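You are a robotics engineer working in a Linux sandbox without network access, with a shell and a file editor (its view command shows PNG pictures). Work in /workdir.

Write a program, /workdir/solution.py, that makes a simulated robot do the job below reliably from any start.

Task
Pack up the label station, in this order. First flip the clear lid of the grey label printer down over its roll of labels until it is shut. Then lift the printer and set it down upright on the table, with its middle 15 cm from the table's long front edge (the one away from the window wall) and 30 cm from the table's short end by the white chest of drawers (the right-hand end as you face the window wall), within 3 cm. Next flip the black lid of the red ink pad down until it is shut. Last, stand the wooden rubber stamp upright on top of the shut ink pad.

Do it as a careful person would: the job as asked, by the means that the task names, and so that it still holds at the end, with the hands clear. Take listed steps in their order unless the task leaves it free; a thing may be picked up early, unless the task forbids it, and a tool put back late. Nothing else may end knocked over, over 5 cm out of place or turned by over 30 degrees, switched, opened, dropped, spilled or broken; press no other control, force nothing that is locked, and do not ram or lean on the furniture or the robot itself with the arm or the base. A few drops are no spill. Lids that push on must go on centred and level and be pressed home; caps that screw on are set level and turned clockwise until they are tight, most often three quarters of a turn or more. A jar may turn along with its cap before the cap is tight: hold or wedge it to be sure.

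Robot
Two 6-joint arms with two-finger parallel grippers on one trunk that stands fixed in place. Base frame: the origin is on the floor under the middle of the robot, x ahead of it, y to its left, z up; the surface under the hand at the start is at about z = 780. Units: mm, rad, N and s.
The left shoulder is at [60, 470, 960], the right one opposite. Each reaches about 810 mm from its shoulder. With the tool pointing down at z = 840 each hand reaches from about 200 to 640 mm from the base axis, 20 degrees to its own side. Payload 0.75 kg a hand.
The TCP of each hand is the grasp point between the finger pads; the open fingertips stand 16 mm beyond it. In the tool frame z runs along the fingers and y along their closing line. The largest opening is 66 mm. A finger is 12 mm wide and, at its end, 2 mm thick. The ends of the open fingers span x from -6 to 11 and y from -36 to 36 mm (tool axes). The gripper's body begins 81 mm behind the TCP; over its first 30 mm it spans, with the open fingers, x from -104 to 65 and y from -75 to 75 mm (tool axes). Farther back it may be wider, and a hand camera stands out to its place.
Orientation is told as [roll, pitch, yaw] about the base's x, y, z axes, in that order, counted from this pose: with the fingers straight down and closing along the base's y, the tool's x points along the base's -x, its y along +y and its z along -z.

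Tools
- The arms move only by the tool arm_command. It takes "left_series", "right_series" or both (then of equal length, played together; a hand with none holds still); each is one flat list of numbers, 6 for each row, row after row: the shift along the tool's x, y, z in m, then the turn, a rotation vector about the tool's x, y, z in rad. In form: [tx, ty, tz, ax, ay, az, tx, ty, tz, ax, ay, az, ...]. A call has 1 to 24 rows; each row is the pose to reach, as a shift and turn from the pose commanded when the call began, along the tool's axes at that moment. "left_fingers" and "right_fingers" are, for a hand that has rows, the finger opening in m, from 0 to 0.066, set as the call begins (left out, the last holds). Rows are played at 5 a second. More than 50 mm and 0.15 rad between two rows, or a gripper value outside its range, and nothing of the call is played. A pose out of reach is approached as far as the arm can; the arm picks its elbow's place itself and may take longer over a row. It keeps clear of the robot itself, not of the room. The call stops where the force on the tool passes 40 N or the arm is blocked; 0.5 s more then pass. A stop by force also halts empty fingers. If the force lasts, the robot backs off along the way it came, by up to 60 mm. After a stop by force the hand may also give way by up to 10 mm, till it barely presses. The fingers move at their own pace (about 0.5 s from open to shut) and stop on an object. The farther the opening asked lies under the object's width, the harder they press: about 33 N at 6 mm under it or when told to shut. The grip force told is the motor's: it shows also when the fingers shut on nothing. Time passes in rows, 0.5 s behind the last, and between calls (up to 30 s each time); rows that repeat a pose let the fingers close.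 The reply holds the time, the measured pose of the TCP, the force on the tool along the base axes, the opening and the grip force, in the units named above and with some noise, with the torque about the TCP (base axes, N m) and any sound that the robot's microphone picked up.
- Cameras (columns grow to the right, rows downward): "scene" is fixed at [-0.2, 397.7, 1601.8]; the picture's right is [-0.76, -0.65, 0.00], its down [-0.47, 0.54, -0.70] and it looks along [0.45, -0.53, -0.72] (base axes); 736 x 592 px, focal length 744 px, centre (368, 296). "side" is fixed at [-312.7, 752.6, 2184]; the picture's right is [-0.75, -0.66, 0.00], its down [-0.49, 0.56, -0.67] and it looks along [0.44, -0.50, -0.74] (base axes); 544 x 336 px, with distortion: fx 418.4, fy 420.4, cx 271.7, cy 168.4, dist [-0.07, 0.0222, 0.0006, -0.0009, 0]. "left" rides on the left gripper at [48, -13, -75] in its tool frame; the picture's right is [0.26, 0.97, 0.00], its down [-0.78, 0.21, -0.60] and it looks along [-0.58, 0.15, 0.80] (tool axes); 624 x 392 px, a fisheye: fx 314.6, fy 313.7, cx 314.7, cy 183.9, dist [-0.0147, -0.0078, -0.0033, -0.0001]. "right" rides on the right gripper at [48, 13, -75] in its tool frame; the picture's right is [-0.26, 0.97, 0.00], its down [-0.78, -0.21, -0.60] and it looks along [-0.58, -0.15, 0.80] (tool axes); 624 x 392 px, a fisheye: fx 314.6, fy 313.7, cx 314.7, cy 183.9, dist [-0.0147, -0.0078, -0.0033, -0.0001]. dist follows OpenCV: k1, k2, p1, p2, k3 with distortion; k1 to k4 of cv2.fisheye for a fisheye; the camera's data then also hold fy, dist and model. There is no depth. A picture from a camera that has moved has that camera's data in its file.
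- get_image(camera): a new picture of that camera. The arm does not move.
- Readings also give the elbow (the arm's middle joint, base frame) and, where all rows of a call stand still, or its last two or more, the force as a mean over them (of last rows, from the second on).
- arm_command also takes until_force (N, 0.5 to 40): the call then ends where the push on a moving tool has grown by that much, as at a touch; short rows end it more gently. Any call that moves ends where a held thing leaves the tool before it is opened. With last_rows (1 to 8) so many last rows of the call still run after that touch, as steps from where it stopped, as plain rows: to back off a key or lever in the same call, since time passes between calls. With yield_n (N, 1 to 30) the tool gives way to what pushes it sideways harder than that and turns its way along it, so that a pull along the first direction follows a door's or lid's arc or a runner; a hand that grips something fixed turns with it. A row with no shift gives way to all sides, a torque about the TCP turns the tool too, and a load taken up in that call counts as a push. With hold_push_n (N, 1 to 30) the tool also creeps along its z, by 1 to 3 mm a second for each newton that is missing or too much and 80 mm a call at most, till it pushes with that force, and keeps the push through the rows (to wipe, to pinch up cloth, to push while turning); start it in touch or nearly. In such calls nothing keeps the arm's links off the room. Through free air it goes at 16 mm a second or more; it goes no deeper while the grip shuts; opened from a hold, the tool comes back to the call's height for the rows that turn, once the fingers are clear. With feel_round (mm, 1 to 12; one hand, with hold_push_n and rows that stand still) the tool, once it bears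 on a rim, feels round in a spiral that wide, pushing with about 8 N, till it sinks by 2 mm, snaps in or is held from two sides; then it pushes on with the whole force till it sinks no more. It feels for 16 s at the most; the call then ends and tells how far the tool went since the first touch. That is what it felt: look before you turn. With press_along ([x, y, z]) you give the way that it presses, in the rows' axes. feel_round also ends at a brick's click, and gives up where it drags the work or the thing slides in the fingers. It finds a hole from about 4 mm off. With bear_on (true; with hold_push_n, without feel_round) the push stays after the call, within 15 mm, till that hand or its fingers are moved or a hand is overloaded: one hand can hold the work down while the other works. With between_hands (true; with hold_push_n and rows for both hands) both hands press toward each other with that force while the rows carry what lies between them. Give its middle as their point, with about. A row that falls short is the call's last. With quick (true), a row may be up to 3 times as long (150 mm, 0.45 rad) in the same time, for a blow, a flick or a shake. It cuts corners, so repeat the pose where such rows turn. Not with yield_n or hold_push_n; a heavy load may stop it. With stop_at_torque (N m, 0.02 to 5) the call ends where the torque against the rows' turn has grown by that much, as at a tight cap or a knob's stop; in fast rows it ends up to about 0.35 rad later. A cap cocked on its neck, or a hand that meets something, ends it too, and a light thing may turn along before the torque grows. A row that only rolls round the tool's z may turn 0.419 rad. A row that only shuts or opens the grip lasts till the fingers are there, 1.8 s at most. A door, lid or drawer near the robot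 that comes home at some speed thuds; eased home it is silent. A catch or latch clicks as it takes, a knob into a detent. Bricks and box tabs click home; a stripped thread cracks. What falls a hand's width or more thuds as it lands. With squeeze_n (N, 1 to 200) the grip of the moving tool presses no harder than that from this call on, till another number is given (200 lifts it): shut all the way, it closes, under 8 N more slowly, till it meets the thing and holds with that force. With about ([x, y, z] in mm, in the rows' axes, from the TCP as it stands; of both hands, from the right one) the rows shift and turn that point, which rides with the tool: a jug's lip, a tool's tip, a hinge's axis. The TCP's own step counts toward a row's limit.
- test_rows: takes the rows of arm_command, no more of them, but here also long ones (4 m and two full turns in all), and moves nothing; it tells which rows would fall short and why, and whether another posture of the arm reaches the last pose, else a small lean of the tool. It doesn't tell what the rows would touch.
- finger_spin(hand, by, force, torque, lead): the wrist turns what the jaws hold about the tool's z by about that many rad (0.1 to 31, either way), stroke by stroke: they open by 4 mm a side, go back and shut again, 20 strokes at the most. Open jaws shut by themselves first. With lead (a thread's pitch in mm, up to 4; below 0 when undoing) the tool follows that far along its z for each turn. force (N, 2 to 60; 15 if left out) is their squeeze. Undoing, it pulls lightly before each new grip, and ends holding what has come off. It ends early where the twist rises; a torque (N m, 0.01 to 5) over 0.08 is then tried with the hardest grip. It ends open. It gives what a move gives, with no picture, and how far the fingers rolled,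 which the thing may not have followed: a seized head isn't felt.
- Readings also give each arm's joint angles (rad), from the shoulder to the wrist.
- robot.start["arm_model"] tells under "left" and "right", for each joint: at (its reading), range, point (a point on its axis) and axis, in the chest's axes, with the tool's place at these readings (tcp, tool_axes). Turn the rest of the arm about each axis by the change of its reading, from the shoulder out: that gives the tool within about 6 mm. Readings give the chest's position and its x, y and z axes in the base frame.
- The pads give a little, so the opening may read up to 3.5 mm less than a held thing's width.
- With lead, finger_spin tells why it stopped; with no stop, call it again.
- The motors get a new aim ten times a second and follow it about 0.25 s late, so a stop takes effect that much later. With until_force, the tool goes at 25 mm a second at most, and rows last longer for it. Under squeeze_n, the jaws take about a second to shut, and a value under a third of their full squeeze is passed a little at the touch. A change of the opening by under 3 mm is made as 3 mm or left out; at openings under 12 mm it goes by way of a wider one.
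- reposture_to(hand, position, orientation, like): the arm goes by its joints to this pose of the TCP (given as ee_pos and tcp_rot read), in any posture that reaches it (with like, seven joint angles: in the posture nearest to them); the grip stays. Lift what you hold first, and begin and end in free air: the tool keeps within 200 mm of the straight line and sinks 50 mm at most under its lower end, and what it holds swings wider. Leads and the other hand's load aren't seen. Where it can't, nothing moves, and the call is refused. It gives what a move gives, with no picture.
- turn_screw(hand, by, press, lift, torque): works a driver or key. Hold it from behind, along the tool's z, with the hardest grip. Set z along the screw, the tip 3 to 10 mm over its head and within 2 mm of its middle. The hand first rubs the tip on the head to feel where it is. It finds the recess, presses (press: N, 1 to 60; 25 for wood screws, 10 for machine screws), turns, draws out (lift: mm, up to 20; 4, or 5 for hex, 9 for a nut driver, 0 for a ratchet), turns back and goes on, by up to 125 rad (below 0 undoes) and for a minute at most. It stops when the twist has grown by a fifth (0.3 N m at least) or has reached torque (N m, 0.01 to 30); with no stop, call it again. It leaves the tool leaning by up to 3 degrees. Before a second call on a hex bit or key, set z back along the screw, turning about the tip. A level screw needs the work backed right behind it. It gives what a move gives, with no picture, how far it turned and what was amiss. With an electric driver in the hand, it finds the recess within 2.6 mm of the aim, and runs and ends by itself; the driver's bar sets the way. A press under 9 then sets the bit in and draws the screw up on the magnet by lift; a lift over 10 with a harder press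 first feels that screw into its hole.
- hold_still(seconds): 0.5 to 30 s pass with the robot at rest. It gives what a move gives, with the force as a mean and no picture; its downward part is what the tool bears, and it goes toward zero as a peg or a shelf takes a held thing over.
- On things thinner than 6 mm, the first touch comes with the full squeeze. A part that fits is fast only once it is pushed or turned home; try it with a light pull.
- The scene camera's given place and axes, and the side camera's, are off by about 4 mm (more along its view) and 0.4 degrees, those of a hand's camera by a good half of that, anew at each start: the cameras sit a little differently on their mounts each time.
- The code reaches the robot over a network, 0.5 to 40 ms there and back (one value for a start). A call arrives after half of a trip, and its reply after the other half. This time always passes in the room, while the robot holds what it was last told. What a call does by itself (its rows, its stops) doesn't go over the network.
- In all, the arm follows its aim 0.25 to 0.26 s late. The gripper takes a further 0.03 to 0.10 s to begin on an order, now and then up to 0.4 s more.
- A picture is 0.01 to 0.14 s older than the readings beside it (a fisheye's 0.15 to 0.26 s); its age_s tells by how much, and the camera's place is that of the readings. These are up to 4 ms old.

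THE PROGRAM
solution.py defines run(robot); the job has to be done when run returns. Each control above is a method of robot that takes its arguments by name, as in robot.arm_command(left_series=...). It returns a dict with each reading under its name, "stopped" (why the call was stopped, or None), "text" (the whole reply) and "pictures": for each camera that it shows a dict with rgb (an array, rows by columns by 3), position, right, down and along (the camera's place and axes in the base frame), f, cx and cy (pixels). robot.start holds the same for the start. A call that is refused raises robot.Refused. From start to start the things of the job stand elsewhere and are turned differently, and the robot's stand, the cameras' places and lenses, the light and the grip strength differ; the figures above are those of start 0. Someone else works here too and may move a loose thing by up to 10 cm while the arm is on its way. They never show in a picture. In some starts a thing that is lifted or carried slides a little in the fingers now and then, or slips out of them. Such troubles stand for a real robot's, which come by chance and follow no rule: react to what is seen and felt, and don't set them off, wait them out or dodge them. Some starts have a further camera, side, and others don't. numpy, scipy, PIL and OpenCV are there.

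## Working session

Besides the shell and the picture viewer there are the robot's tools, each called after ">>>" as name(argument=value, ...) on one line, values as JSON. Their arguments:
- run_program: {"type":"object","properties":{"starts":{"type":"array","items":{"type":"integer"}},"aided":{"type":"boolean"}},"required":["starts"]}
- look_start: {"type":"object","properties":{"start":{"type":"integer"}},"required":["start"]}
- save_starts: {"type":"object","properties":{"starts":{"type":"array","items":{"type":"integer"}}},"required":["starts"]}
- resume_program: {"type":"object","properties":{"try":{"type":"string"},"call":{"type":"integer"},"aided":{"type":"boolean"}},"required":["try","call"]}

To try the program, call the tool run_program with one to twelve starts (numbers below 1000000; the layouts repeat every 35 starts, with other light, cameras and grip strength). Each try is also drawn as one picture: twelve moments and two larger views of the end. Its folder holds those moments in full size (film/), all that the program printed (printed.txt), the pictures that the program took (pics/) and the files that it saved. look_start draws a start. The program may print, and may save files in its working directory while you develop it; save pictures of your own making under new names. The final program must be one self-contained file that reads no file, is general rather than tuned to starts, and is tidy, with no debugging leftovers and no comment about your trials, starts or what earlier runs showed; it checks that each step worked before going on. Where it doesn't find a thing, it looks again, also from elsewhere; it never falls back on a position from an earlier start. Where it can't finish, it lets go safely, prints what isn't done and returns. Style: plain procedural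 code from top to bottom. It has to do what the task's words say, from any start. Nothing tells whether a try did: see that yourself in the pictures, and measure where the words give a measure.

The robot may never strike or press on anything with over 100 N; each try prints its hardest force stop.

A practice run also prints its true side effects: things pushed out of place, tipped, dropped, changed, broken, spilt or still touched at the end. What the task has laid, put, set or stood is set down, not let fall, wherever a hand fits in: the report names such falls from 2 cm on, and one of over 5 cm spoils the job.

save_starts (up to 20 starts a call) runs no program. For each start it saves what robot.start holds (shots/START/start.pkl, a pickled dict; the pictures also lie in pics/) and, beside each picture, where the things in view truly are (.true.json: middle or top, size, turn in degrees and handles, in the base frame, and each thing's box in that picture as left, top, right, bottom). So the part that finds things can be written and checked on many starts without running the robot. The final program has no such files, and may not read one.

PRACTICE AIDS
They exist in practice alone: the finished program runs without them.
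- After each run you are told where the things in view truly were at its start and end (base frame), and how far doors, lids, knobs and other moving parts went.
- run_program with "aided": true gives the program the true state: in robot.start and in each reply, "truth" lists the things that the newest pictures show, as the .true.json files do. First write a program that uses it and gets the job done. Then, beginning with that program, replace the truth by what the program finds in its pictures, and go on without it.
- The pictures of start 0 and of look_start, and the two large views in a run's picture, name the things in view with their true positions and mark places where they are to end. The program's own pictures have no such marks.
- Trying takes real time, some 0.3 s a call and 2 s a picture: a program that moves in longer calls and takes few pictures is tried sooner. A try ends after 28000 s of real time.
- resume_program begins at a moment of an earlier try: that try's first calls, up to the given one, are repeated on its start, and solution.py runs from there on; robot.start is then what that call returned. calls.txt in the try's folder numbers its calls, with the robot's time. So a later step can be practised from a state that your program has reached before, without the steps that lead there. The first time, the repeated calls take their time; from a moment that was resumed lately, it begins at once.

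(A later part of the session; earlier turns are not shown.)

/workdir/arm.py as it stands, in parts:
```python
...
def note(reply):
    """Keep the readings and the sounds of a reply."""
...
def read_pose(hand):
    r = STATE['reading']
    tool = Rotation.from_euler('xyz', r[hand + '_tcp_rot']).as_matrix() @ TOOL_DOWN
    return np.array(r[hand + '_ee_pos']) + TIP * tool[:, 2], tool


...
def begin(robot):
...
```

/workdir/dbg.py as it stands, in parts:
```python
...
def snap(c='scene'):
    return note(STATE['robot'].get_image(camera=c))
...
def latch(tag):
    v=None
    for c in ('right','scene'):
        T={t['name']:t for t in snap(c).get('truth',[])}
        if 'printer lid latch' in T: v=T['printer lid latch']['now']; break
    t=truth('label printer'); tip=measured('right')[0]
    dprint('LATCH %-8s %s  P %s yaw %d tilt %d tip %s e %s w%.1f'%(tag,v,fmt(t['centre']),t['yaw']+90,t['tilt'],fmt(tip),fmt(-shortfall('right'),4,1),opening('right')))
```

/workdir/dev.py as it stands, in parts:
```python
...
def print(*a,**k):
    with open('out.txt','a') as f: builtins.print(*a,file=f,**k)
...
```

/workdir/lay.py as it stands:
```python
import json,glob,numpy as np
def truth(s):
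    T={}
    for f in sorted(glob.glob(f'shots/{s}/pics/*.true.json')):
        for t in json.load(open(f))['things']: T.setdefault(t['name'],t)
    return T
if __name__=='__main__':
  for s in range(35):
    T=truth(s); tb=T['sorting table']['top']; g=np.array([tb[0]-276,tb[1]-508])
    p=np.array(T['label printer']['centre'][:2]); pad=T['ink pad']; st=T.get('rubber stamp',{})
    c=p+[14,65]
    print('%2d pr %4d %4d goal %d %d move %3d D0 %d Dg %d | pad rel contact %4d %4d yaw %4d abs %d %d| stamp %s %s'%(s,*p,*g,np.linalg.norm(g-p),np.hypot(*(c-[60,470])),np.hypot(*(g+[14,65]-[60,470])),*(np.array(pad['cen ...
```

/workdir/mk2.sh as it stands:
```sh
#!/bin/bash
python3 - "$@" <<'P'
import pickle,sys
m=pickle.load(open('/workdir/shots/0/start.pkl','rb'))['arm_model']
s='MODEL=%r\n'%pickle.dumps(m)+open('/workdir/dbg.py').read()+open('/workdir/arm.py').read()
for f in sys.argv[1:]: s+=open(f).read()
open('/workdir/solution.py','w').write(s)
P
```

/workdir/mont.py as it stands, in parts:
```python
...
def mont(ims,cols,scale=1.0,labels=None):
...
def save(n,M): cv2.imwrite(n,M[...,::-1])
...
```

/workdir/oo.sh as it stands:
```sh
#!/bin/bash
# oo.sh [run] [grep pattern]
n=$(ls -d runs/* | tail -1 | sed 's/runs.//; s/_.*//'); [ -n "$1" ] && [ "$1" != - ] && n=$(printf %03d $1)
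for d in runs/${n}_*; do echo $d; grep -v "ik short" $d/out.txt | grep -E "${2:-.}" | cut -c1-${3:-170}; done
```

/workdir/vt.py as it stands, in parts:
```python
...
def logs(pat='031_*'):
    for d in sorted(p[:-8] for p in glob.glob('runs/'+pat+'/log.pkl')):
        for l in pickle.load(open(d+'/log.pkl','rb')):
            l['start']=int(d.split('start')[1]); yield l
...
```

>>> run_program(starts=[71,99], aided=true)

```text
start 71: the program ran to its end; ended at 104 s after 92 calls; force stops 0; side effects: none; picture: runs/041_start71/film.png
truly, at the start (base frame, mm): printer lid middle [582.0, -67.0, 890.0], turned to 105.0 degrees (shut 0.0, open 105.0); label printer middle [434.0, -67.0, 820.0], turned -90.0 degrees; sorting table top [706.0, 258.0, 780.0], turned -90.0 degrees; ink pad lid middle [358.0, 158.0, 822.0], turned to 100.3 degrees (shut 0.0, open 178.0); rubber stamp middle [522.0, 164.0, 819.0], turned -88.0 degrees; ink pad middle [383.0, 117.0, 787.0], turned 31.0 degrees; printer power switch middle [385.0, -27.0, 859.0], turned to -12.0 degrees (shut -12.0, open 12.0); print key middle [386.0, -107.0, 858.0], slid to -0.0 (shut 0.0, open 3.0); printer lid latch middle [421.0, -112.0, 864.0], slid to -0.0 (shut 0.0, open 6.0); label roll middle [478.0, -67.0, 828.0], turned 0.0 degrees
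truly, at the end (base frame, mm): printer lid middle [464.0, -242.0, 868.0], turned to 0.3 degrees (shut 0.0, open 105.0); label printer middle [409.0, -242.0, 820.0], turned -90.0 degrees; sorting table top [706.0, 258.0, 780.0], turned -90.0 degrees; ink pad lid middle [358.0, 158.0, 822.0], turned to 100.3 degrees (shut 0.0, open 178.0); rubber stamp middle [522.0, 164.0, 819.0], turned -88.0 degrees; ink pad middle [383.0, 117.0, 787.0], turned 31.0 degrees; printer lid latch middle [397.0, -287.0, 864.0], slid to -0.0 (shut 0.0, open 6.0); print key middle [361.0, -282.0, 858.0], slid to -0.0 (shut 0.0, open 3.0); printer power switch middle [360.0, -202.0, 859.0], turned to -12.0 degrees (shut -12.0, open 12.0); label roll middle [470.0, -239.0, 828.0], turned -180.0 degrees; delivery card middle [630.0, -260.0, 780.0], turned -90.0 degrees; parcel scale tare button middle [655.0, -101.0, 809.0], slid to -0.0 (shut 0.0, open 2.0)
truly, parts that move: printer lid turns from 0 (shut) to 105 (open) degrees: 105 at the start, -0 to 105 on the way, 0.3 at the end; ink pad lid turns from 0 (shut) to 178 (open) degrees: 100.3 at the start, 100.3 to 100.3 on the way, 100.3 at the end; printer power switch turns from -12 (shut) to 12 (open) degrees: -12 at the start, -12 to -12 on the way, -12 at the end; print key slides from 0 (shut) to 3 (open) mm: -0 at the start, -0 to -0 on the way, -0 at the end; printer lid latch slides from 0 (shut) to 6 (open) mm: -0 at the start, -0 to 3.9 on the way, -0 at the end; parcel scale tare button slides from 0 (shut) to 2 (open) mm: -0 at the start, -0 to -0 on the way, -0 at the end; clear key slides from 0 (shut) to 3 (open) mm: -0 at the start, -0 to -0 on the way, -0 at the end

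start 99: the program ran to its end; ended at 127 s after 128 calls; force stops 0; side effects: none; picture: runs/041_start99/film.png
truly, at the start (base frame, mm): printer lid middle [613.0, -67.0, 890.0], turned to 105.0 degrees (shut 0.0, open 105.0); label printer middle [465.0, -67.0, 820.0], turned -90.0 degrees; sorting table top [706.0, 307.0, 780.0], turned -90.0 degrees; ink pad lid middle [447.0, 117.0, 822.0], turned to 100.3 degrees (shut 0.0, open 178.0); rubber stamp middle [329.0, 327.0, 819.0], turned -41.0 degrees; ink pad middle [460.0, 164.0, 787.0], turned 164.0 degrees; print key middle [417.0, -107.0, 858.0], slid to -0.0 (shut 0.0, open 3.0); printer power switch middle [416.0, -27.0, 859.0], turned to -12.0 degrees (shut -12.0, open 12.0); printer lid latch middle [452.0, -112.0, 864.0], slid to -0.0 (shut 0.0, open 6.0); label roll middle [509.0, -67.0, 828.0], turned 0.0 degrees
truly, at the end (base frame, mm): printer lid middle [474.0, -205.0, 868.0], turned to 0.2 degrees (shut 0.0, open 105.0); label printer middle [419.0, -205.0, 820.0], turned -90.0 degrees; sorting table top [706.0, 307.0, 780.0], turned -90.0 degrees; ink pad lid middle [447.0, 117.0, 822.0], turned to 100.3 degrees (shut 0.0, open 178.0); rubber stamp middle [329.0, 327.0, 819.0], turned -41.0 degrees; ink pad middle [460.0, 164.0, 787.0], turned 164.0 degrees; printer lid latch middle [406.0, -250.0, 864.0], slid to -0.0 (shut 0.0, open 6.0); print key middle [371.0, -245.0, 858.0], slid to -0.0 (shut 0.0, open 3.0); printer power switch middle [370.0, -165.0, 859.0], turned to -12.0 degrees (shut -12.0, open 12.0); label roll middle [474.0, -203.0, 828.0], turned -180.0 degrees; delivery card middle [630.0, -210.0, 780.0], turned -90.0 degrees; parcel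 scale tare button middle [655.0, -51.0, 809.0], slid to -0.0 (shut 0.0, open 2.0)
truly, parts that move: printer lid turns from 0 (shut) to 105 (open) degrees: 105 at the start, -0 to 105 on the way, 0.2 at the end; ink pad lid turns from 0 (shut) to 178 (open) degrees: 100.3 at the start, 100.3 to 100.3 on the way, 100.3 at the end; print key slides from 0 (shut) to 3 (open) mm: -0 at the start, -0 to -0 on the way, -0 at the end; printer power switch turns from -12 (shut) to 12 (open) degrees: -12 at the start, -12 to -12 on the way, -12 at the end; printer lid latch slides from 0 (shut) to 6 (open) mm: -0 at the start, -0 to 3.3 on the way, -0 at the end; parcel scale tare button slides from 0 (shut) to 2 (open) mm: -0 at the start, -0 to -0 on the way, -0 at the end; booking dial turns from -45 (shut) to 45 (open) degrees: 45 at the start, 45 to 45 on the way, 45 at the end; scanner trigger slides from 0 (shut) to 4 (open) mm: -0 at the start, -0 to -0 on the way, -0 at the end
```

```bash
cd /workdir; ./oo.sh - 'LATCH|right printer'
```

```text
runs/041_start71
  t  9 right printer q0.89 at  425  -79  775 yaw    5 lean 4.0 | true  434  -67 yaw 0 tilt 0 zero  0.0  0.0  0.0  0.0  0.0  0.0
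  t 11 right printer q0.88 at  446  -77  780 yaw    2 lean 0.9 | true  434  -67 yaw 0 tilt 0 zero -0.6 -0.1 -0.1 -1.6 -2.1  3.7
  t 14 right printer q0.82 at  448  -77  779 yaw    1 lean 0.3 | true  434  -67 yaw 0 tilt 0 zero -0.6 -0.1 -0.1 -1.9 -2.3  3.8
  t 38 right printer q0.78 at  450  -79  781 yaw    1 lean 0.9 | true  434  -67 yaw 0 tilt 0 zero -0.6 -0.1 -0.1 -1.8 -2.4  3.7
LATCH above    -0.0  P  434  -67  820 yaw 0 tilt 0 tip  451  -77  886 e  0.8 -0.1 -0.1 w57.8
LATCH 91       -0.0  P  434  -67  820 yaw 0 tilt 0 tip  451  -77  871 e  0.5 -0.5  0.3 w57.8
LATCH 52       -0.0  P  434  -67  820 yaw 0 tilt 0 tip  451  -77  870 e  0.5 -0.4 -1.1 w51.8
LATCH 85       -0.0  P  434  -67  820 yaw 0 tilt 0 tip  452  -78  866 e  1.1 -1.2  0.8 w51.8
LATCH shut     -0.0  P  434  -67  820 yaw 0 tilt 0 tip  452  -78  864 e  1.4 -1.7 -1.3 w48.9
LATCH leg      -0.0  P  432  -67  825 yaw 0 tilt 2 tip  452  -77  869 e  1.1 -1.1 -0.1 w48.9
LATCH leg      0.1  P  431  -65  862 yaw 1 tilt 4 tip  451  -73  907 e  0.3 -0.1 -2.6 w49.0
LATCH leg      0.1  P  421 -136  864 yaw 0 tilt 21 tip  440 -130  906 e  1.9  0.9  1.3 w49.0
LATCH leg      0.2  P  420 -137  849 yaw 0 tilt 20 tip  438 -132  892 e  0.6  1.0  3.8 w49.0
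LATCH leg      0.1  P  418 -137  838 yaw 0 tilt 19 tip  435 -133  881 e -2.3  0.8  1.4 w49.0
LATCH leg      -0.0  P  419 -153  820 yaw 0 tilt 0 tip  435 -164  864 e -3.5  1.9  1.1 w48.9
LATCH open     -0.0  P  419 -153  820 yaw 0 tilt 0 tip  436 -165  864 e -2.2  0.8  0.8 w53.9
LATCH up90     -0.0  P  419 -153  820 yaw 0 tilt 0 tip  436 -165  867 e -2.1  0.1 -2.7 w53.9
LATCH up95     -0.0  P  419 -153  820 yaw 0 tilt 0 tip  437 -165  871 e -1.8  0.1 -4.1 w54.0
LATCH up100    -0.0  P  419 -153  820 yaw 0 tilt 0 tip  438 -166  876 e -0.8 -0.1 -3.8 w54.1
LATCH up118    -0.0  P  419 -153  820 yaw 0 tilt 0 tip  439 -166  896 e  0.1 -0.3 -1.9 w53.9
  t 70 right printer q0.72 at  434 -164  781 yaw    1 lean 0.6 | true  419 -153 yaw 0 tilt 0 zero -0.6 -0.0 -0.1 -1.9 -2.7  3.8
LATCH above    -0.0  P  419 -153  820 yaw 0 tilt 0 tip  434 -161  887 e  0.5  1.7  0.6 w57.9
LATCH 91       -0.0  P  419 -153  820 yaw 0 tilt 0 tip  433 -163  871 e -0.2 -1.2  0.0 w57.9
LATCH 52       -0.0  P  419 -153  820 yaw 0 tilt 0 tip  433 -165  869 e -0.6 -2.4 -1.9 w52.0
LATCH 85       -0.0  P  419 -153  820 yaw 0 tilt 0 tip  434 -164  866 e  0.3 -2.1  1.0 w52.0
LATCH shut     0.1  P  419 -154  820 yaw 0 tilt 0 tip  434 -164  865 e  0.5 -1.6  0.3 w49.2
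LATCH leg      0.0  P  416 -153  824 yaw 0 tilt 2 tip  433 -162  871 e -0.4 -0.9  1.1 w49.4
LATCH leg      0.1  P  415 -149  866 yaw 0 tilt 5 tip  433 -155  913 e -0.9 -0.2  0.9 w49.4
LATCH leg      0.1  P  408 -223  863 yaw 0 tilt 22 tip  424 -215  907 e -1.5  2.1  2.0 w49.4
LATCH leg      0.1  P  408 -225  846 yaw 0 tilt 21 tip  422 -219  890 e -2.6  1.6  1.5 w49.4
LATCH leg      -0.0  P  407 -226  837 yaw 0 tilt 19 tip  420 -221  881 e -4.9  1.1  1.0 w49.4
LATCH leg      -0.0  P  409 -242  820 yaw 0 tilt 0 tip  423 -251  865 e -3.3  3.2  1.8 w49.0
LATCH open     -0.0  P  409 -242  820 yaw 0 tilt 0 tip  424 -253  865 e -1.8  1.7  2.3 w53.4
LATCH up90     -0.0  P  409 -242  820 yaw 0 tilt 0 tip  424 -253  866 e -2.3  1.4 -3.6 w53.5
LATCH up95     -0.0  P  409 -242  820 yaw 0 tilt 0 tip  424 -253  872 e -2.4  1.2 -3.5 w53.5
LATCH up100    -0.0  P  409 -242  820 yaw 0 tilt 0 tip  423 -253  876 e -2.5  1.3 -4.0 w53.5
LATCH up118    -0.0  P  409 -242  820 yaw 0 tilt 0 tip  424 -254  896 e -2.4  0.4 -1.9 w53.1
  t104 right printer q0.73 at  423 -250  781 yaw    2 lean 0.5 | true  409 -242 yaw 0 tilt 0 zero -0.5 -0.0 -0.1 -2.0 -2.9  3.9
runs/041_start99
  t  6 right printer q0.86 at  472  -73  784 yaw    6 lean 2.2 | true  465  -67 yaw 0 tilt 0 zero  0.0  0.0  0.0  0.0  0.0  0.0
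  t  8 right printer q0.88 at  472  -74  779 yaw    1 lean 1.0 | true  465  -67 yaw 0 tilt 0 zero -0.6  0.1  0.1  1.0 -0.5  4.2
  t 12 right printer q0.82 at  473  -74  777 yaw    1 lean 2.7 | true  465  -67 yaw 0 tilt 0 zero -0.6  0.1  0.0  1.3 -0.7  4.3
  t 36 right printer q0.79 at  469  -67  781 yaw    0 lean 0.5 | true  465  -67 yaw 0 tilt 0 zero -0.7 -0.0 -0.1  2.2 -0.8  4.1
LATCH above    -0.0  P  465  -67  820 yaw 0 tilt 0 tip  468  -64  888 e  1.4  0.8  1.7 w58.0
LATCH 91       -0.0  P  465  -67  820 yaw 0 tilt 0 tip  466  -66  869 e -0.8 -1.1 -1.8 w58.0
LATCH 52       -0.0  P  465  -67  820 yaw 0 tilt 0 tip  465  -65  868 e -1.4 -0.9 -2.6 w52.2
LATCH 85       0.5  P  465  -67  820 yaw 0 tilt 0 tip  466  -65  864 e -0.7 -1.0 -0.7 w52.2
LATCH shut     0.9  P  465  -67  820 yaw 0 tilt 0 tip  466  -65  864 e -0.9 -0.1 -1.3 w48.1
LATCH leg      0.5  P  463  -69  821 yaw 0 tilt 1 tip  465  -66  865 e -2.4 -1.8 -3.8 w48.1
LATCH leg      0.5  P  465  -68  862 yaw 0 tilt 2 tip  467  -64  906 e -0.5 -1.5 -2.9 w48.1
LATCH leg      0.5  P  439 -132  860 yaw 0 tilt 20 tip  441 -113  902 e -1.6  0.1 -1.7 w48.1
LATCH leg      0.5  P  439 -131  848 yaw 0 tilt 20 tip  441 -114  890 e -1.3  0.5  2.2 w48.1
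LATCH leg      0.5  P  437 -132  837 yaw 0 tilt 20 tip  438 -114  879 e -4.4  0.5 -0.8 w48.1
LATCH leg      0.7  P  437 -149  820 yaw 0 tilt 0 tip  438 -146  863 e -4.8  2.0 -0.3 w48.1
LATCH open     -0.0  P  437 -149  820 yaw 0 tilt 0 tip  440 -148  862 e -2.9 -0.4 -1.1 w53.1
LATCH up90     -0.0  P  436 -149  820 yaw 0 tilt 0 tip  438 -149  863 e -4.4 -1.3 -6.7 w53.5
LATCH up95     -0.0  P  436 -149  820 yaw 0 tilt 1 tip  438 -149  864 e -4.7 -1.9 -10.7 w53.3
LATCH up100    -0.0  P  436 -150  821 yaw 0 tilt 1 tip  438 -151  866 e -4.9 -3.1 -14.1 w53.5
LATCH up118    -0.0  P  435 -149  827 yaw 0 tilt 7 tip  436 -156  874 e -6.5 -8.3 -23.5 w52.9
  t 69 right printer q0.72 at  439 -137  781 yaw    0 lean 0.4 | true  435 -140 yaw -1 tilt 0 zero -0.7 -0.0 -0.1  2.3 -0.9  4.2
  t 71 right printer q0.78 at  438 -138  781 yaw    0 lean 0.5 | true  435 -140 yaw -1 tilt 0 zero -0.7 -0.0 -0.0  2.3 -0.8  4.1
LATCH above    -0.0  P  435 -140  820 yaw -1 tilt 0 tip  439 -137  888 e  2.1  1.2  1.7 w58.0
LATCH 91       -0.0  P  435 -140  820 yaw -1 tilt 0 tip  435 -140  872 e -1.7 -2.2  0.8 w58.0
LATCH 52       -0.0  P  435 -140  820 yaw 0 tilt 0 tip  435 -139  870 e -2.3 -1.1 -1.1 w52.2
LATCH 85       0.0  P  435 -140  820 yaw 0 tilt 0 tip  436 -139  868 e -2.0 -0.5  2.8 w52.0
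LATCH shut     -0.0  P  435 -141  820 yaw 0 tilt 0 tip  436 -138  867 e -2.0  0.1  1.8 w49.3
LATCH leg      -0.0  P  433 -142  823 yaw 0 tilt 2 tip  435 -139  871 e -2.6 -1.6  1.5 w49.3
LATCH open     -0.0  P  432 -141  820 yaw 0 tilt 0 tip  439 -134  890 e  0.7  0.8  0.7 w53.6
LATCH up90     -0.0  P  432 -141  820 yaw 0 tilt 0 tip  440 -133  882 e  2.0  2.4 12.1 w53.6
LATCH up95     -0.0  P  432 -141  820 yaw 0 tilt 0 tip  440 -134  883 e  1.5  1.6  7.9 w53.6
LATCH up100    -0.0  P  432 -141  820 yaw 0 tilt 0 tip  440 -133  889 e  1.8  1.8  9.4 w53.6
LATCH up118    -0.0  P  432 -141  820 yaw 0 tilt 0 tip  439 -134  906 e  0.8  1.0  7.8 w53.6
  t 92 right printer q0.75 at  436 -142  779 yaw    0 lean 1.3 | true  432 -141 yaw 0 tilt 0 zero -0.7 -0.0 -0.0  2.2 -0.8  4.1
  t 94 right printer q0.77 at  436 -138  781 yaw    0 lean 0.6 | true  432 -141 yaw 0 tilt 0 zero -0.6 -0.0 -0.0  2.4 -0.9  4.2
LATCH above    -0.0  P  432 -141  820 yaw 0 tilt 0 tip  436 -137  888 e  2.0  1.2  1.9 w57.8
LATCH 91       -0.0  P  432 -141  820 yaw 0 tilt 0 tip  433 -143  869 e -1.1 -4.0 -2.2 w57.8
LATCH 52       0.0  P  432 -142  820 yaw 0 tilt 0 tip  432 -140  868 e -2.4 -1.9 -2.7 w52.4
LATCH 85       0.1  P  432 -142  820 yaw 0 tilt 0 tip  434 -140  866 e -1.2 -1.4  1.1 w52.0
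LATCH shut     0.5  P  432 -142  820 yaw 0 tilt 0 tip  433 -139  865 e -1.8 -0.4  0.3 w49.1
LATCH leg      0.1  P  430 -143  823 yaw 0 tilt 1 tip  433 -140  869 e -1.9 -2.2 -0.2 w49.3
LATCH leg      0.5  P  427 -141  860 yaw 0 tilt 6 tip  433 -135  907 e -1.7 -3.2 -4.2 w49.7
LATCH leg      0.6  P  416 -192  861 yaw 0 tilt 17 tip  425 -177  908 e -1.7 -1.9  0.1 w49.7
LATCH leg      0.6  P  418 -193  840 yaw 0 tilt 15 tip  425 -179  887 e -1.5 -0.1  1.8 w49.7
LATCH leg      -0.0  P  420 -195  830 yaw 0 tilt 11 tip  422 -184  875 e -4.4 -4.3 -0.8 w49.5
LATCH leg      0.6  P  420 -203  820 yaw 0 tilt 0 tip  421 -201  862 e -5.6  1.8 -0.7 w48.1
LATCH open     -0.0  P  420 -203  820 yaw 0 tilt 0 tip  422 -203  863 e -4.7 -0.0 -0.1 w54.7
LATCH up90     -0.0  P  419 -205  820 yaw 0 tilt 0 tip  421 -203  865 e -5.4  0.0 -4.8 w52.2
LATCH up95     -0.0  P  419 -205  820 yaw 0 tilt 0 tip  420 -203  867 e -6.2 -0.2 -8.1 w52.6
LATCH up100    -0.0  P  419 -205  820 yaw 0 tilt 0 tip  421 -203  871 e -6.1  0.1 -9.2 w52.4
LATCH up118    -0.0  P  419 -205  820 yaw 0 tilt 0 tip  423 -207  892 e -3.5 -4.0 -6.4 w54.7
  t127 right printer q0.71 at  423 -202  780 yaw    1 lean 0.1 | true  419 -205 yaw 0 tilt 0 zero -0.7 -0.0 -0.0  2.3 -0.9  4.2
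```

```bash
cd /workdir; grep -v LATCH runs/041_start99/out.txt | grep -v mount | cut -c1-200 | tail -22; tail -70 runs/041_start99/calls.txt | cut -c1-150 | head -30
```

```text
  t 12 right printer q0.82 at  473  -74  777 yaw    1 lean 2.7 | true  465  -67 yaw 0 tilt 0 zero -0.6  0.1  0.0  1.3 -0.7  4.3
  >> ['heard: click']
click6 t 22 tip   21  -33  103 d448 e -1   2   4 F  1  -0  10 lag  0 -25 -11 w0.0 g22 
  goal  428 -204  780 -0.5
  goal  429 -204  780 -1.0
  t 36 right printer q0.79 at  469  -67  781 yaw    0 lean 0.5 | true  465  -67 yaw 0 tilt 0 zero -0.7 -0.0 -0.1  2.2 -0.8  4.1
down   t 42 tip   -3   -0   89 d560 e -1  -1  -2 F  4   4   6 lag -0  -3 -22 w58.0 g0 
shut   t 47 tip   -2    1   84 d558 e -1  -0  -1 F -0   2   5 lag  2  -7 -16 w48.1 g28 
hop r 575 way  -24  -83    0 of  -40 -139    0 roll 20
  t 69 right printer q0.72 at  439 -137  781 yaw    0 lean 0.4 | true  435 -140 yaw -1 tilt 0 zero -0.7 -0.0 -0.1  2.3 -0.9  4.2
  t 71 right printer q0.78 at  438 -138  781 yaw    0 lean 0.5 | true  435 -140 yaw -1 tilt 0 zero -0.7 -0.0 -0.0  2.3 -0.8  4.1
down   t 77 tip   -4   -1   92 d488 e -2  -2   1 F  4   2   6 lag  0  -9 -15 w58.0 g0 
shut   t 82 tip   -4    1   87 d485 e -2   0   2 F  3   5  11 lag  3 -14  -9 w49.3 g28 
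hop r 503 way  -11  -65    0 of  -11  -65    0 roll 15
  >> ['stopped in row 5 (right hand): the held thing left the tool; the commanded pose is now the measured one']
  t 92 right printer q0.75 at  436 -142  779 yaw    0 lean 1.3 | true  432 -141 yaw 0 tilt 0 zero -0.7 -0.0 -0.0  2.2 -0.8  4.1
  t 94 right printer q0.77 at  436 -138  781 yaw    0 lean 0.6 | true  432 -141 yaw 0 tilt 0 zero -0.6 -0.0 -0.0  2.4 -0.9  4.2
down   t100 tip   -3   -3   89 d484 e -1  -4  -2 F  4   4   9 lag -2 -16  -8 w57.8 g0 
shut   t106 tip   -3    1   85 d483 e -2  -0   0 F  8  11  15 lag  3 -20  -9 w49.1 g28 
hop r 501 way   -8  -65    0 of   -8  -65    0 roll 15
  t127 right printer q0.71 at  423 -202  780 yaw    1 lean 0.1 | true  419 -205 yaw 0 tilt 0 zero -0.7 -0.0 -0.0  2.3 -0.9  4.2
placed   -5    1    0
59 68.7 s get_image
60 70.7 s arm_command
61 70.7 s get_image
62 72.5 s arm_command
63 73.4 s arm_command
64 74.3 s arm_command
65 75.2 s arm_command
66 75.2 s get_image
67 76.8 s arm_command
68 76.8 s get_image
69 78.5 s arm_command
70 78.5 s get_image
71 80.0 s arm_command
72 80.0 s get_image
73 81.8 s arm_command
74 81.8 s get_image
75 83.4 s arm_command
76 83.4 s get_image
77 85.1 s arm_command
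78 86.7 s arm_command
79 86.7 s get_image
80 87.8 s arm_command
81 87.8 s get_image
82 88.6 s arm_command
83 88.6 s get_image
84 89.4 s arm_command
85 89.4 s get_image
86 90.5 s arm_command
87 90.5 s get_image
88 92.2 s arm_command
```

```bash
cd /workdir; sed -n 30,60p runs/041_start99/calls.txt | tr '\n' ';'; ls runs/041_start99/pics | grep png | tr '\n' ' '; cat mont.py; cat crop.py
```

```text
30 44.1 s arm_command;31 44.1 s get_image;32 45.6 s arm_command;33 45.6 s get_image;34 47.4 s arm_command;35 47.4 s get_image;36 49.2 s arm_command;37 49.2 s get_image;38 52.0 s arm_command;39 52.0 s get_image;40 54.9 s arm_command;41 54.9 s get_image;42 56.6 s arm_command;43 56.6 s get_image;44 58.4 s arm_command;45 58.4 s get_image;46 61.9 s arm_command;47 61.9 s get_image;48 63.7 s arm_command;49 63.7 s get_image;50 64.4 s arm_command;51 64.4 s get_image;52 65.1 s arm_command;53 65.2 s get_image;54 65.9 s arm_command;55 65.9 s get_image;56 67.1 s arm_command;57 67.1 s get_image;58 68.7 s arm_command;59 68.7 s get_image;60 70.7 s arm_command;000_left.png 000_right.png 000_scene.png 000_side.png 002_scene.png 004_right.png 006_right.png 009_right.png 021_right.png 023_right.png 026_right.png 031_right.png 034_right.png 036_right.png 038_right.png 041_right.png 043_right.png 045_right.png 048_right.png 050_right.png 052_right.png 055_right.png 057_right.png 059_right.png 061_right.png 063_right.png 066_right.png 068_right.png 070_right.png 076_right.png 078_right.png 081_right.png 083_right.png 085_right.png 087_right.png 091_right.png 093_right.png 095_right.png 097_right.png 100_right.png 102_right.png 104_right.png 110_right.png 112_right.png 115_right.png 117_right.png 119_right.png 121_right.png 124_right.png 126_right.png 128_right.png 131_right.png 133_right.png 135_right.png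 137_right.png 140_right.png 142_right.png 144_right.png 146_right.png import pickle,sys
import numpy as np, cv2
def mont(ims,cols,scale=1.0,labels=None):
    h=max(i.shape[0] for i in ims); w=max(i.shape[1] for i in ims)
    rows=(len(ims)+cols-1)//cols
    M=np.zeros((rows*h,cols*w,3),np.uint8)
    for k,i in enumerate(ims):
        r,c=divmod(k,cols)
        i=i.copy()
        if labels: cv2.putText(i,str(labels[k]),(5,22),0,0.7,(255,255,0),2)
        M[r*h:r*h+i.shape[0],c*w:c*w+i.shape[1]]=i
    if scale!=1: M=cv2.resize(M,None,fx=scale,fy=scale,interpolation=cv2.INTER_AREA)
    return M
def save(n,M): cv2.imwrite(n,M[...,::-1])
if __name__=='__main__':
    cam=sys.argv[1]; ss=[int(a) for a in sys.argv[3:]]
    ims=[pickle.load(open(f'shots/{s}/start.pkl','rb'))['pictures'][cam]['rgb'] for s in ss]
    save(sys.argv[2],mont(ims,3,1.0,ss))
import pickle,json,sys
import numpy as np, cv2
from mont import *
name=sys.argv[1].split(','); out=sys.argv[2]
ims=[];L=[]
for s in sys.argv[3:]:
    im=pickle.load(open(f'shots/{s}/start.pkl','rb'))['pictures']['scene']['rgb']
    T={t['name']:t for t in json.load(open(f'shots/{s}/pics/000_scene.true.json'))['things']}
    b=np.array([T[n]['box'] for n in name if n in T]); 
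    c=np.array([b[:,0].min()+b[:,2].max(),b[:,1].min()+b[:,3].max()])/2; r=max(b[:,2].max()-b[:,0].min(),b[:,3].max()-b[:,1].min())/2+8
    k=300/r
    A=np.array([[k,0,300-k*c[0]],[0,k,300-k*c[1]]])
    w=cv2.warpAffine(im,A,(600,600),flags=cv2.INTER_CUBIC)
    w=(255*(w/255.)**0.7).astype(np.uint8)
    ims.append(w);L.append(s)
save(out,mont(ims,3,1,L))
```

```bash
cd /workdir; python3 - <<'E'
from mont import *
ims=[];L=[]
for n in (31,41,43,57,59,61,63,66,68,70):
    im=cv2.imread('runs/041_start99/pics/%03d_right.png'%n)[...,::-1]
    c=im[40:240,190:450]; c=cv2.resize(c,None,fx=1.9,fy=1.9,interpolation=cv2.INTER_CUBIC); c=(255*(c/255.)**0.65).astype(np.uint8)
    ims.append(c);L.append(n)
save('v/z.png',mont(ims[1:],3,1,L[1:]))
E
```

```text
(no output)
```

View /workdir/v/z.png

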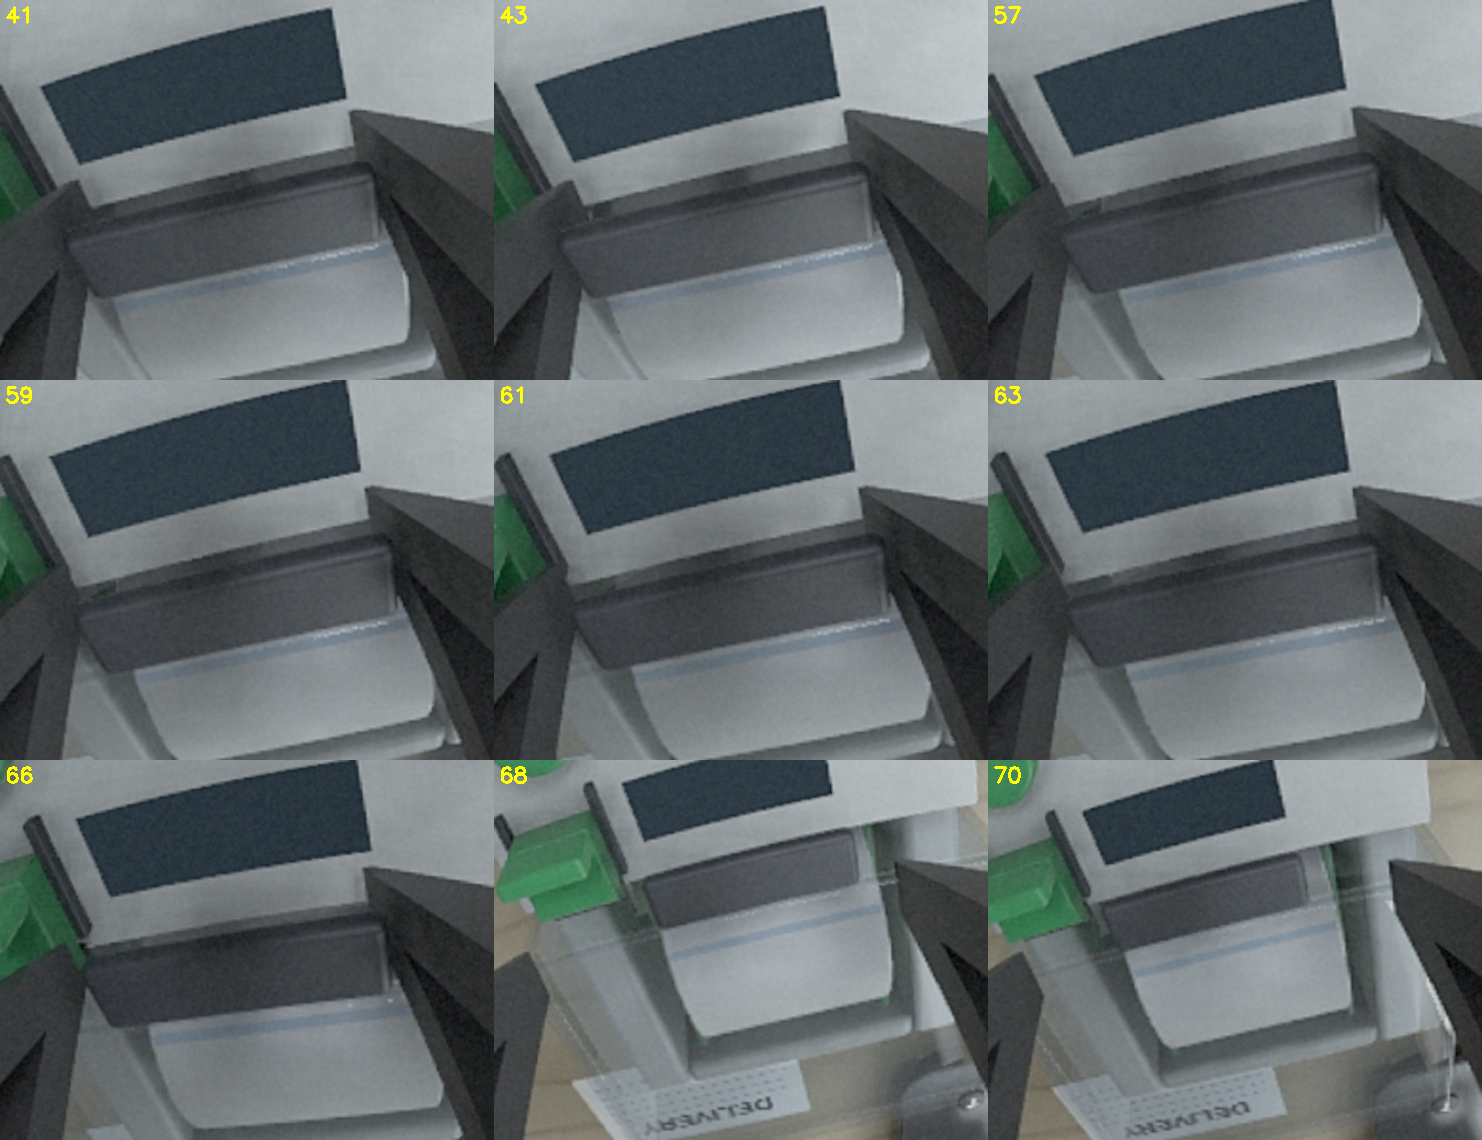

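```bash
cd /workdir; cat > rel.py <<'E'
import glob,re,sys
for d in sorted(sum([glob.glob('runs/%s_*'%a) for a in sys.argv[1:]],[])):
    L=[l for l in open(d+'/out.txt') if 'mount' not in l]
    shut=None
    for i,l in enumerate(L):
        if l.startswith('shut'): shut=re.sub(r' +',' ',l[11:].split(' F')[0])+' '+l.split()[-2]+' '+l.split()[-1]
        if 'right printer' in l and i and L[i-1].startswith(('leg','free','  >>')):
            j=max(k for k in range(i) if L[k].startswith(('leg','shut')))
            if ' P ' not in L[j]: print(d[5:],'?',L[j][:60].strip()); continue
            p=[float(v) for v in L[j].split(' P ')[1].split()[:5] if v!='yaw']; t=l.split('| true')[1].split()
            print(d[5:].ljust(13),shut.ljust(42),'end',re.sub(r' +',' ',L[j].split(' e')[1].split(' F')[0]).ljust(10),'z',L[j].split(' tip')[1].split()[2],L[j].split(' w')[1][:4],'moved %3d %3d yaw %d'%(float(t[0])-p[0],float(t[1])-p[1],float(t[3])-p[3]),' '.join(re.sub(r' +',' ',x.strip().split(' F')[0]) for x in L[j+1:i]))
E
python3 rel.py 039 040
```

```text
039_start2     tip -3 0 85 d499 e -2 -1 0 w49.1 g33      end  -7 -1 2   z 85 48.6 moved   1   1 yaw 0 
039_start2     tip -4 -1 84 d420 e -2 -2 -1 w49.4 g33    end  -4 -2 1   z 84 49.4 moved   0   0 yaw 0 
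039_start40    tip -2 -1 86 d536 e -1 -2 1 w49.5 g30     end  -6 1 2    z 85 49.5 moved   0   0 yaw 0 
039_start40    tip 1 -0 85 d447 e 2 -1 0 w49.5 g30       end  -0 -1 2   z 85 49.5 moved   0   0 yaw 0 
039_start9     tip -4 0 87 d476 e -2 -1 2 w49.3 g33      end  -5 -3 2   z 85 49.6 moved   0   0 yaw 0 
040_start71    tip -2 0 87 d536 e -1 -1 2 w49.4 g34      end  -6 0 4    z 87 49.0 moved   0   0 yaw 0 
040_start71    tip 1 0 85 d465 e 2 -0 0 w49.2 g33        end  -1 2 2    z 85 49.2 moved   0  -1 yaw 0 
040_start75    tip -2 -1 85 d538 e 0 -2 -0 w49.5 g27     end  -5 7 4    z 87 49.5 moved  -1  -1 yaw 1 
040_start75    tip -2 -1 86 d457 e -0 -2 1 w49.5 g26     end  -5 1 2    z 85 49.5 moved   0   0 yaw 0 
040_start76    tip -2 1 86 d537 e -0 -0 1 w49.1 g33      end  -3 6 3    z 86 49.3 moved   0   0 yaw 0 
040_start76    tip -4 1 86 d466 e -2 -0 1 w49.3 g34      end  -6 2 3    z 86 49.5 moved  -2  -3 yaw 2 
040_start86    tip -1 -2 84 d565 e 0 -3 -1 w49.3 g33     end  -5 2 1    z 84 49.3 moved   0   0 yaw 0 
040_start86    tip -3 -0 85 d489 e -1 -1 0 w49.5 g33     end  -4 0 1    z 84 49.3 moved   0   0 yaw 0 
040_start94    tip -3 0 87 d526 e -2 -1 2 w49.5 g27      end  -5 4 3    z 86 49.2 moved   0  -2 yaw 2 
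040_start94    tip -1 0 84 d453 e 0 -1 -1 w48.5 g26      end  -3 1 -1   z 82 47.5 moved -19  38 yaw 5 
040_start94    tip -1 1 85 d444 e 1 -0 -0 w49.2 g27      end  1 0 2     z 85 49.5 moved   0   0 yaw 0 
040_start99    tip -2 1 83 d556 e -0 -0 -2 w48.8 g28     end  -3 0 -1   z 82 47.9 moved  -2   7 yaw 1 
040_start99    tip -3 2 87 d482 e -2 1 2 w49.5 g28       end  -5 5 4    z 87 49.1 moved  -2  -4 yaw 2 
```

```bash
cd /workdir; cat > m_rel.py <<'E'
def run(robot):
    begin(robot)
    R=read_pose('right')[1]
    def go(tag,shift,w=None,n=5):
        rows=[]
        for k in range(1,n+1): rows+=list(R.T@np.array(shift,float)*k/n/1000)+[0,0,0]
        kw=dict(right_series=[float(v) for v in rows])
        if w: kw['right_fingers']=w/1000
        note(robot.arm_command(**kw)); snap('right'); latch(tag)
    for a in PLAN: go(*a)
E
cat > p.py <<'E'
PLAN=[('o58',(0,0,0),58),('up8',(0,0,8)),('up16',(0,0,8)),('up24',(0,0,8)),('up36',(0,0,12))]
E
./mk2.sh see.py look.py table.py printer.py pad.py m_rel.py p.py && python3 -c "import solution"
```

```text
(no output)
```

>>> resume_program(try="041_start99", call=46, aided=true)

```text
start 99: the program ran to its end; ended at 70 s after 15 calls; force stops 0; side effects: none; picture: runs/042_start99/film.png
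truly, at the start (base frame, mm): printer lid middle [613.0, -67.0, 890.0], turned to 105.0 degrees (shut 0.0, open 105.0); label printer middle [465.0, -67.0, 820.0], turned -90.0 degrees; sorting table top [706.0, 307.0, 780.0], turned -90.0 degrees; ink pad lid middle [447.0, 117.0, 822.0], turned to 100.3 degrees (shut 0.0, open 178.0); rubber stamp middle [329.0, 327.0, 819.0], turned -41.0 degrees; ink pad middle [460.0, 164.0, 787.0], turned 164.0 degrees; print key middle [417.0, -107.0, 858.0], slid to -0.0 (shut 0.0, open 3.0); printer power switch middle [416.0, -27.0, 859.0], turned to -12.0 degrees (shut -12.0, open 12.0); printer lid latch middle [452.0, -112.0, 864.0], slid to -0.0 (shut 0.0, open 6.0); label roll middle [509.0, -67.0, 828.0], turned 0.0 degrees
truly, at the end (base frame, mm): printer lid middle [491.0, -149.0, 868.0], turned to 0.2 degrees (shut 0.0, open 105.0); label printer middle [437.0, -149.0, 820.0], turned -90.0 degrees; sorting table top [706.0, 307.0, 780.0], turned -90.0 degrees; ink pad lid middle [447.0, 117.0, 822.0], turned to 100.3 degrees (shut 0.0, open 178.0); rubber stamp middle [329.0, 327.0, 819.0], turned -41.0 degrees; ink pad middle [460.0, 164.0, 787.0], turned 164.0 degrees; printer lid latch middle [424.0, -194.0, 864.0], slid to -0.0 (shut 0.0, open 6.0); print key middle [388.0, -189.0, 858.0], slid to -0.0 (shut 0.0, open 3.0); printer power switch middle [388.0, -109.0, 859.0], turned to -12.0 degrees (shut -12.0, open 12.0); label roll middle [480.0, -146.0, 828.0], turned 0.0 degrees; delivery card middle [630.0, -210.0, 780.0], turned -90.0 degrees; parcel scale tare button middle [655.0, -51.0, 809.0], slid to -0.0 (shut 0.0, open 2.0); parcel scale middle [770.0, 30.0, 794.0], turned -90.0 degrees
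truly, parts that move: printer lid turns from 0 (shut) to 105 (open) degrees: 105 at the start, -0 to 105 on the way, 0.2 at the end; ink pad lid turns from 0 (shut) to 178 (open) degrees: 100.3 at the start, 100.3 to 100.3 on the way, 100.3 at the end; print key slides from 0 (shut) to 3 (open) mm: -0 at the start, -0 to -0 on the way, -0 at the end; printer power switch turns from -12 (shut) to 12 (open) degrees: -12 at the start, -12 to -12 on the way, -12 at the end; printer lid latch slides from 0 (shut) to 6 (open) mm: -0 at the start, -0 to 3.3 on the way, -0 at the end; parcel scale tare button slides from 0 (shut) to 2 (open) mm: -0 at the start, -0 to -0 on the way, -0 at the end; clear key slides from 0 (shut) to 3 (open) mm: -0 at the start, -0 to -0 on the way, -0 at the end; booking dial turns from -45 (shut) to 45 (open) degrees: 45 at the start, 45 to 45 on the way, 45 at the end
```

```bash
cd /workdir; ./oo.sh - LATCH
```

```text
runs/042_start99
LATCH o58      -0.0  P  437 -149  820 yaw 0 tilt 0 tip  439 -149  862 e  1.3 -0.2 -0.5 w57.8
LATCH up8      2.1  P  437 -149  820 yaw 0 tilt 0 tip  436 -150  863 e -1.2 -1.1 -0.3 w57.2
LATCH up16     0.7  P  437 -149  820 yaw 0 tilt 0 tip  435 -152  868 e -2.3 -3.4  4.6 w57.6
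LATCH up24     -0.0  P  437 -149  820 yaw 0 tilt 0 tip  435 -154  875 e -2.2 -5.1 12.0 w58.3
LATCH up36     -0.0  P  437 -149  820 yaw 0 tilt 0 tip  437 -156  889 e -0.7 -7.1 25.6 w58.1
```

```bash
cd /workdir; cat > p.py <<'E'
PLAN=[('o53',(0,0,0),53.5),('up8',(-2,0,8)),('up16',(-2,0,8)),('up24',(-1,0,8)),('up36',(-1,0,12))]
E
./mk2.sh see.py look.py table.py printer.py pad.py m_rel.py p.py && python3 -c "import solution"
```

```text
(no output)
```

>>> resume_program(try="041_start99", call=46, aided=true)

```text
start 99: the program ran to its end; ended at 70 s after 15 calls; force stops 0; side effects: printer lid is still touched; picture: runs/043_start99/film.png
truly, at the start (base frame, mm): printer lid middle [613.0, -67.0, 890.0], turned to 105.0 degrees (shut 0.0, open 105.0); label printer middle [465.0, -67.0, 820.0], turned -90.0 degrees; sorting table top [706.0, 307.0, 780.0], turned -90.0 degrees; ink pad lid middle [447.0, 117.0, 822.0], turned to 100.3 degrees (shut 0.0, open 178.0); rubber stamp middle [329.0, 327.0, 819.0], turned -41.0 degrees; ink pad middle [460.0, 164.0, 787.0], turned 164.0 degrees; print key middle [417.0, -107.0, 858.0], slid to -0.0 (shut 0.0, open 3.0); printer power switch middle [416.0, -27.0, 859.0], turned to -12.0 degrees (shut -12.0, open 12.0); printer lid latch middle [452.0, -112.0, 864.0], slid to -0.0 (shut 0.0, open 6.0); label roll middle [509.0, -67.0, 828.0], turned 0.0 degrees
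truly, at the end (base frame, mm): printer lid middle [483.0, -154.0, 874.0], turned to 0.3 degrees (shut 0.0, open 105.0); label printer middle [428.0, -152.0, 825.0], turned -87.0 degrees; sorting table top [706.0, 307.0, 780.0], turned -90.0 degrees; ink pad lid middle [447.0, 117.0, 822.0], turned to 100.3 degrees (shut 0.0, open 178.0); rubber stamp middle [329.0, 327.0, 819.0], turned -41.0 degrees; ink pad middle [460.0, 164.0, 787.0], turned 164.0 degrees; printer lid latch middle [418.0, -202.0, 865.0], slid to -0.0 (shut 0.0, open 6.0); print key middle [383.0, -199.0, 860.0], slid to -0.0 (shut 0.0, open 3.0); printer power switch middle [377.0, -119.0, 869.0], turned to -12.0 degrees (shut -12.0, open 12.0); label roll middle [472.0, -147.0, 834.0], turned 40.0 degrees; delivery card middle [630.0, -210.0, 780.0], turned -90.0 degrees; parcel scale tare button middle [655.0, -51.0, 809.0], slid to -0.0 (shut 0.0, open 2.0); parcel scale middle [770.0, 30.0, 794.0], turned -90.0 degrees
truly, parts that move: printer lid turns from 0 (shut) to 105 (open) degrees: 105 at the start, -0 to 105 on the way, 0.3 at the end; ink pad lid turns from 0 (shut) to 178 (open) degrees: 100.3 at the start, 100.3 to 100.3 on the way, 100.3 at the end; print key slides from 0 (shut) to 3 (open) mm: -0 at the start, -0 to -0 on the way, -0 at the end; printer power switch turns from -12 (shut) to 12 (open) degrees: -12 at the start, -12 to -12 on the way, -12 at the end; printer lid latch slides from 0 (shut) to 6 (open) mm: -0 at the start, -0 to 0.7 on the way, -0 at the end; parcel scale tare button slides from 0 (shut) to 2 (open) mm: -0 at the start, -0 to -0 on the way, -0 at the end
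```

```bash
cd /workdir; ./oo.sh - LATCH
```

```text
runs/043_start99
LATCH o53      -0.0  P  437 -149  820 yaw 0 tilt 0 tip  439 -151  862 e  1.9 -2.3 -0.8 w53.1
LATCH up8      -0.0  P  437 -149  820 yaw 0 tilt 0 tip  438 -152  863 e  0.8 -2.9  0.4 w53.5
LATCH up16     0.0  P  434 -150  820 yaw 1 tilt 1 tip  435 -154  865 e -2.1 -5.2  2.0 w53.5
LATCH up24     -0.0  P  431 -152  822 yaw 2 tilt 2 tip  433 -157  868 e -4.8 -8.5  5.0 w53.3
LATCH up36     -0.0  P  428 -152  825 yaw 3 tilt 6 tip  429 -162  873 e -8.8 -12.7 10.5 w52.9
```

```bash
cd /workdir; sed -n 1,22p runs/041_start71/calls.txt | tr '\n' ';'; cat > solution.py <<'E'
def run(robot):
    robot.hold_still(seconds=0.5)
E
```

```text
1 3.4 s arm_command;2 3.4 s get_image;3 8.6 s arm_command;4 8.6 s get_image;5 10.6 s arm_command;6 10.7 s get_image;7 14.1 s arm_command;8 14.2 s get_image;9 17.8 s arm_command;10 22.0 s arm_command;11 22.9 s arm_command;12 23.7 s arm_command;13 24.6 s arm_command;14 30.0 s arm_command;15 31.0 s arm_command;16 31.0 s get_image;17 33.1 s arm_command;18 33.2 s get_image;19 37.9 s arm_command;20 38.0 s get_image;21 40.0 s arm_command;22 40.9 s arm_command;
```

>>> resume_program(try="041_start71", call=18)

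```text
start 71: the program ran to its end; ended at 34 s after 1 calls; force stops 0; side effects: none; picture: runs/044_start71/film.png
truly, at the start (base frame, mm): printer lid middle [582.0, -67.0, 890.0], turned to 105.0 degrees (shut 0.0, open 105.0); label printer middle [434.0, -67.0, 820.0], turned -90.0 degrees; sorting table top [706.0, 258.0, 780.0], turned -90.0 degrees; ink pad lid middle [358.0, 158.0, 822.0], turned to 100.3 degrees (shut 0.0, open 178.0); rubber stamp middle [522.0, 164.0, 819.0], turned -88.0 degrees; ink pad middle [383.0, 117.0, 787.0], turned 31.0 degrees; printer power switch middle [385.0, -27.0, 859.0], turned to -12.0 degrees (shut -12.0, open 12.0); print key middle [386.0, -107.0, 858.0], slid to -0.0 (shut 0.0, open 3.0); printer lid latch middle [421.0, -112.0, 864.0], slid to -0.0 (shut 0.0, open 6.0); label roll middle [478.0, -67.0, 828.0], turned 0.0 degrees
truly, at the end (base frame, mm): printer lid middle [489.0, -67.0, 868.0], turned to -0.0 degrees (shut 0.0, open 105.0); label printer middle [434.0, -67.0, 820.0], turned -90.0 degrees; sorting table top [706.0, 258.0, 780.0], turned -90.0 degrees; ink pad lid middle [358.0, 158.0, 822.0], turned to 100.3 degrees (shut 0.0, open 178.0); rubber stamp middle [522.0, 164.0, 819.0], turned -88.0 degrees; ink pad middle [383.0, 117.0, 787.0], turned 31.0 degrees; printer lid latch middle [422.0, -112.0, 864.0], slid to -0.0 (shut 0.0, open 6.0); print key middle [386.0, -107.0, 858.0], slid to -0.0 (shut 0.0, open 3.0); delivery card middle [630.0, -260.0, 780.0], turned -90.0 degrees; label roll middle [478.0, -67.0, 828.0], turned 0.0 degrees; printer power switch middle [385.0, -27.0, 859.0], turned to -12.0 degrees (shut -12.0, open 12.0); parcel scale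 tare button middle [655.0, -101.0, 809.0], slid to -0.0 (shut 0.0, open 2.0)
truly, parts that move: printer lid turns from 0 (shut) to 105 (open) degrees: 105 at the start, -0 to 105 on the way, -0 at the end; ink pad lid turns from 0 (shut) to 178 (open) degrees: 100.3 at the start, 100.3 to 100.3 on the way, 100.3 at the end; printer power switch turns from -12 (shut) to 12 (open) degrees: -12 at the start, -12 to -12 on the way, -12 at the end; print key slides from 0 (shut) to 3 (open) mm: -0 at the start, -0 to -0 on the way, -0 at the end; printer lid latch slides from 0 (shut) to 6 (open) mm: -0 at the start, -0 to 3.9 on the way, -0 at the end; parcel scale tare button slides from 0 (shut) to 2 (open) mm: -0 at the start, -0 to -0 on the way, -0 at the end; clear key slides from 0 (shut) to 3 (open) mm: -0 at the start, -0 to -0 on the way, -0 at the end
```

```bash
cd /workdir; cat > t12.py <<'E'
exec(open('vt.py').read())
ims=[];L=[]
for pat in ('039_*','040_*'):
  for l in logs(pat):
    if l['tag']=='held':
        ims.append((255*(l['pic']['rgb']/255.)**0.7).astype(np.uint8)); L.append(l['start'])
save('v/z.png',mont(ims,3,0.8,L))
E
python3 t12.py
```

```text
(no output)
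```

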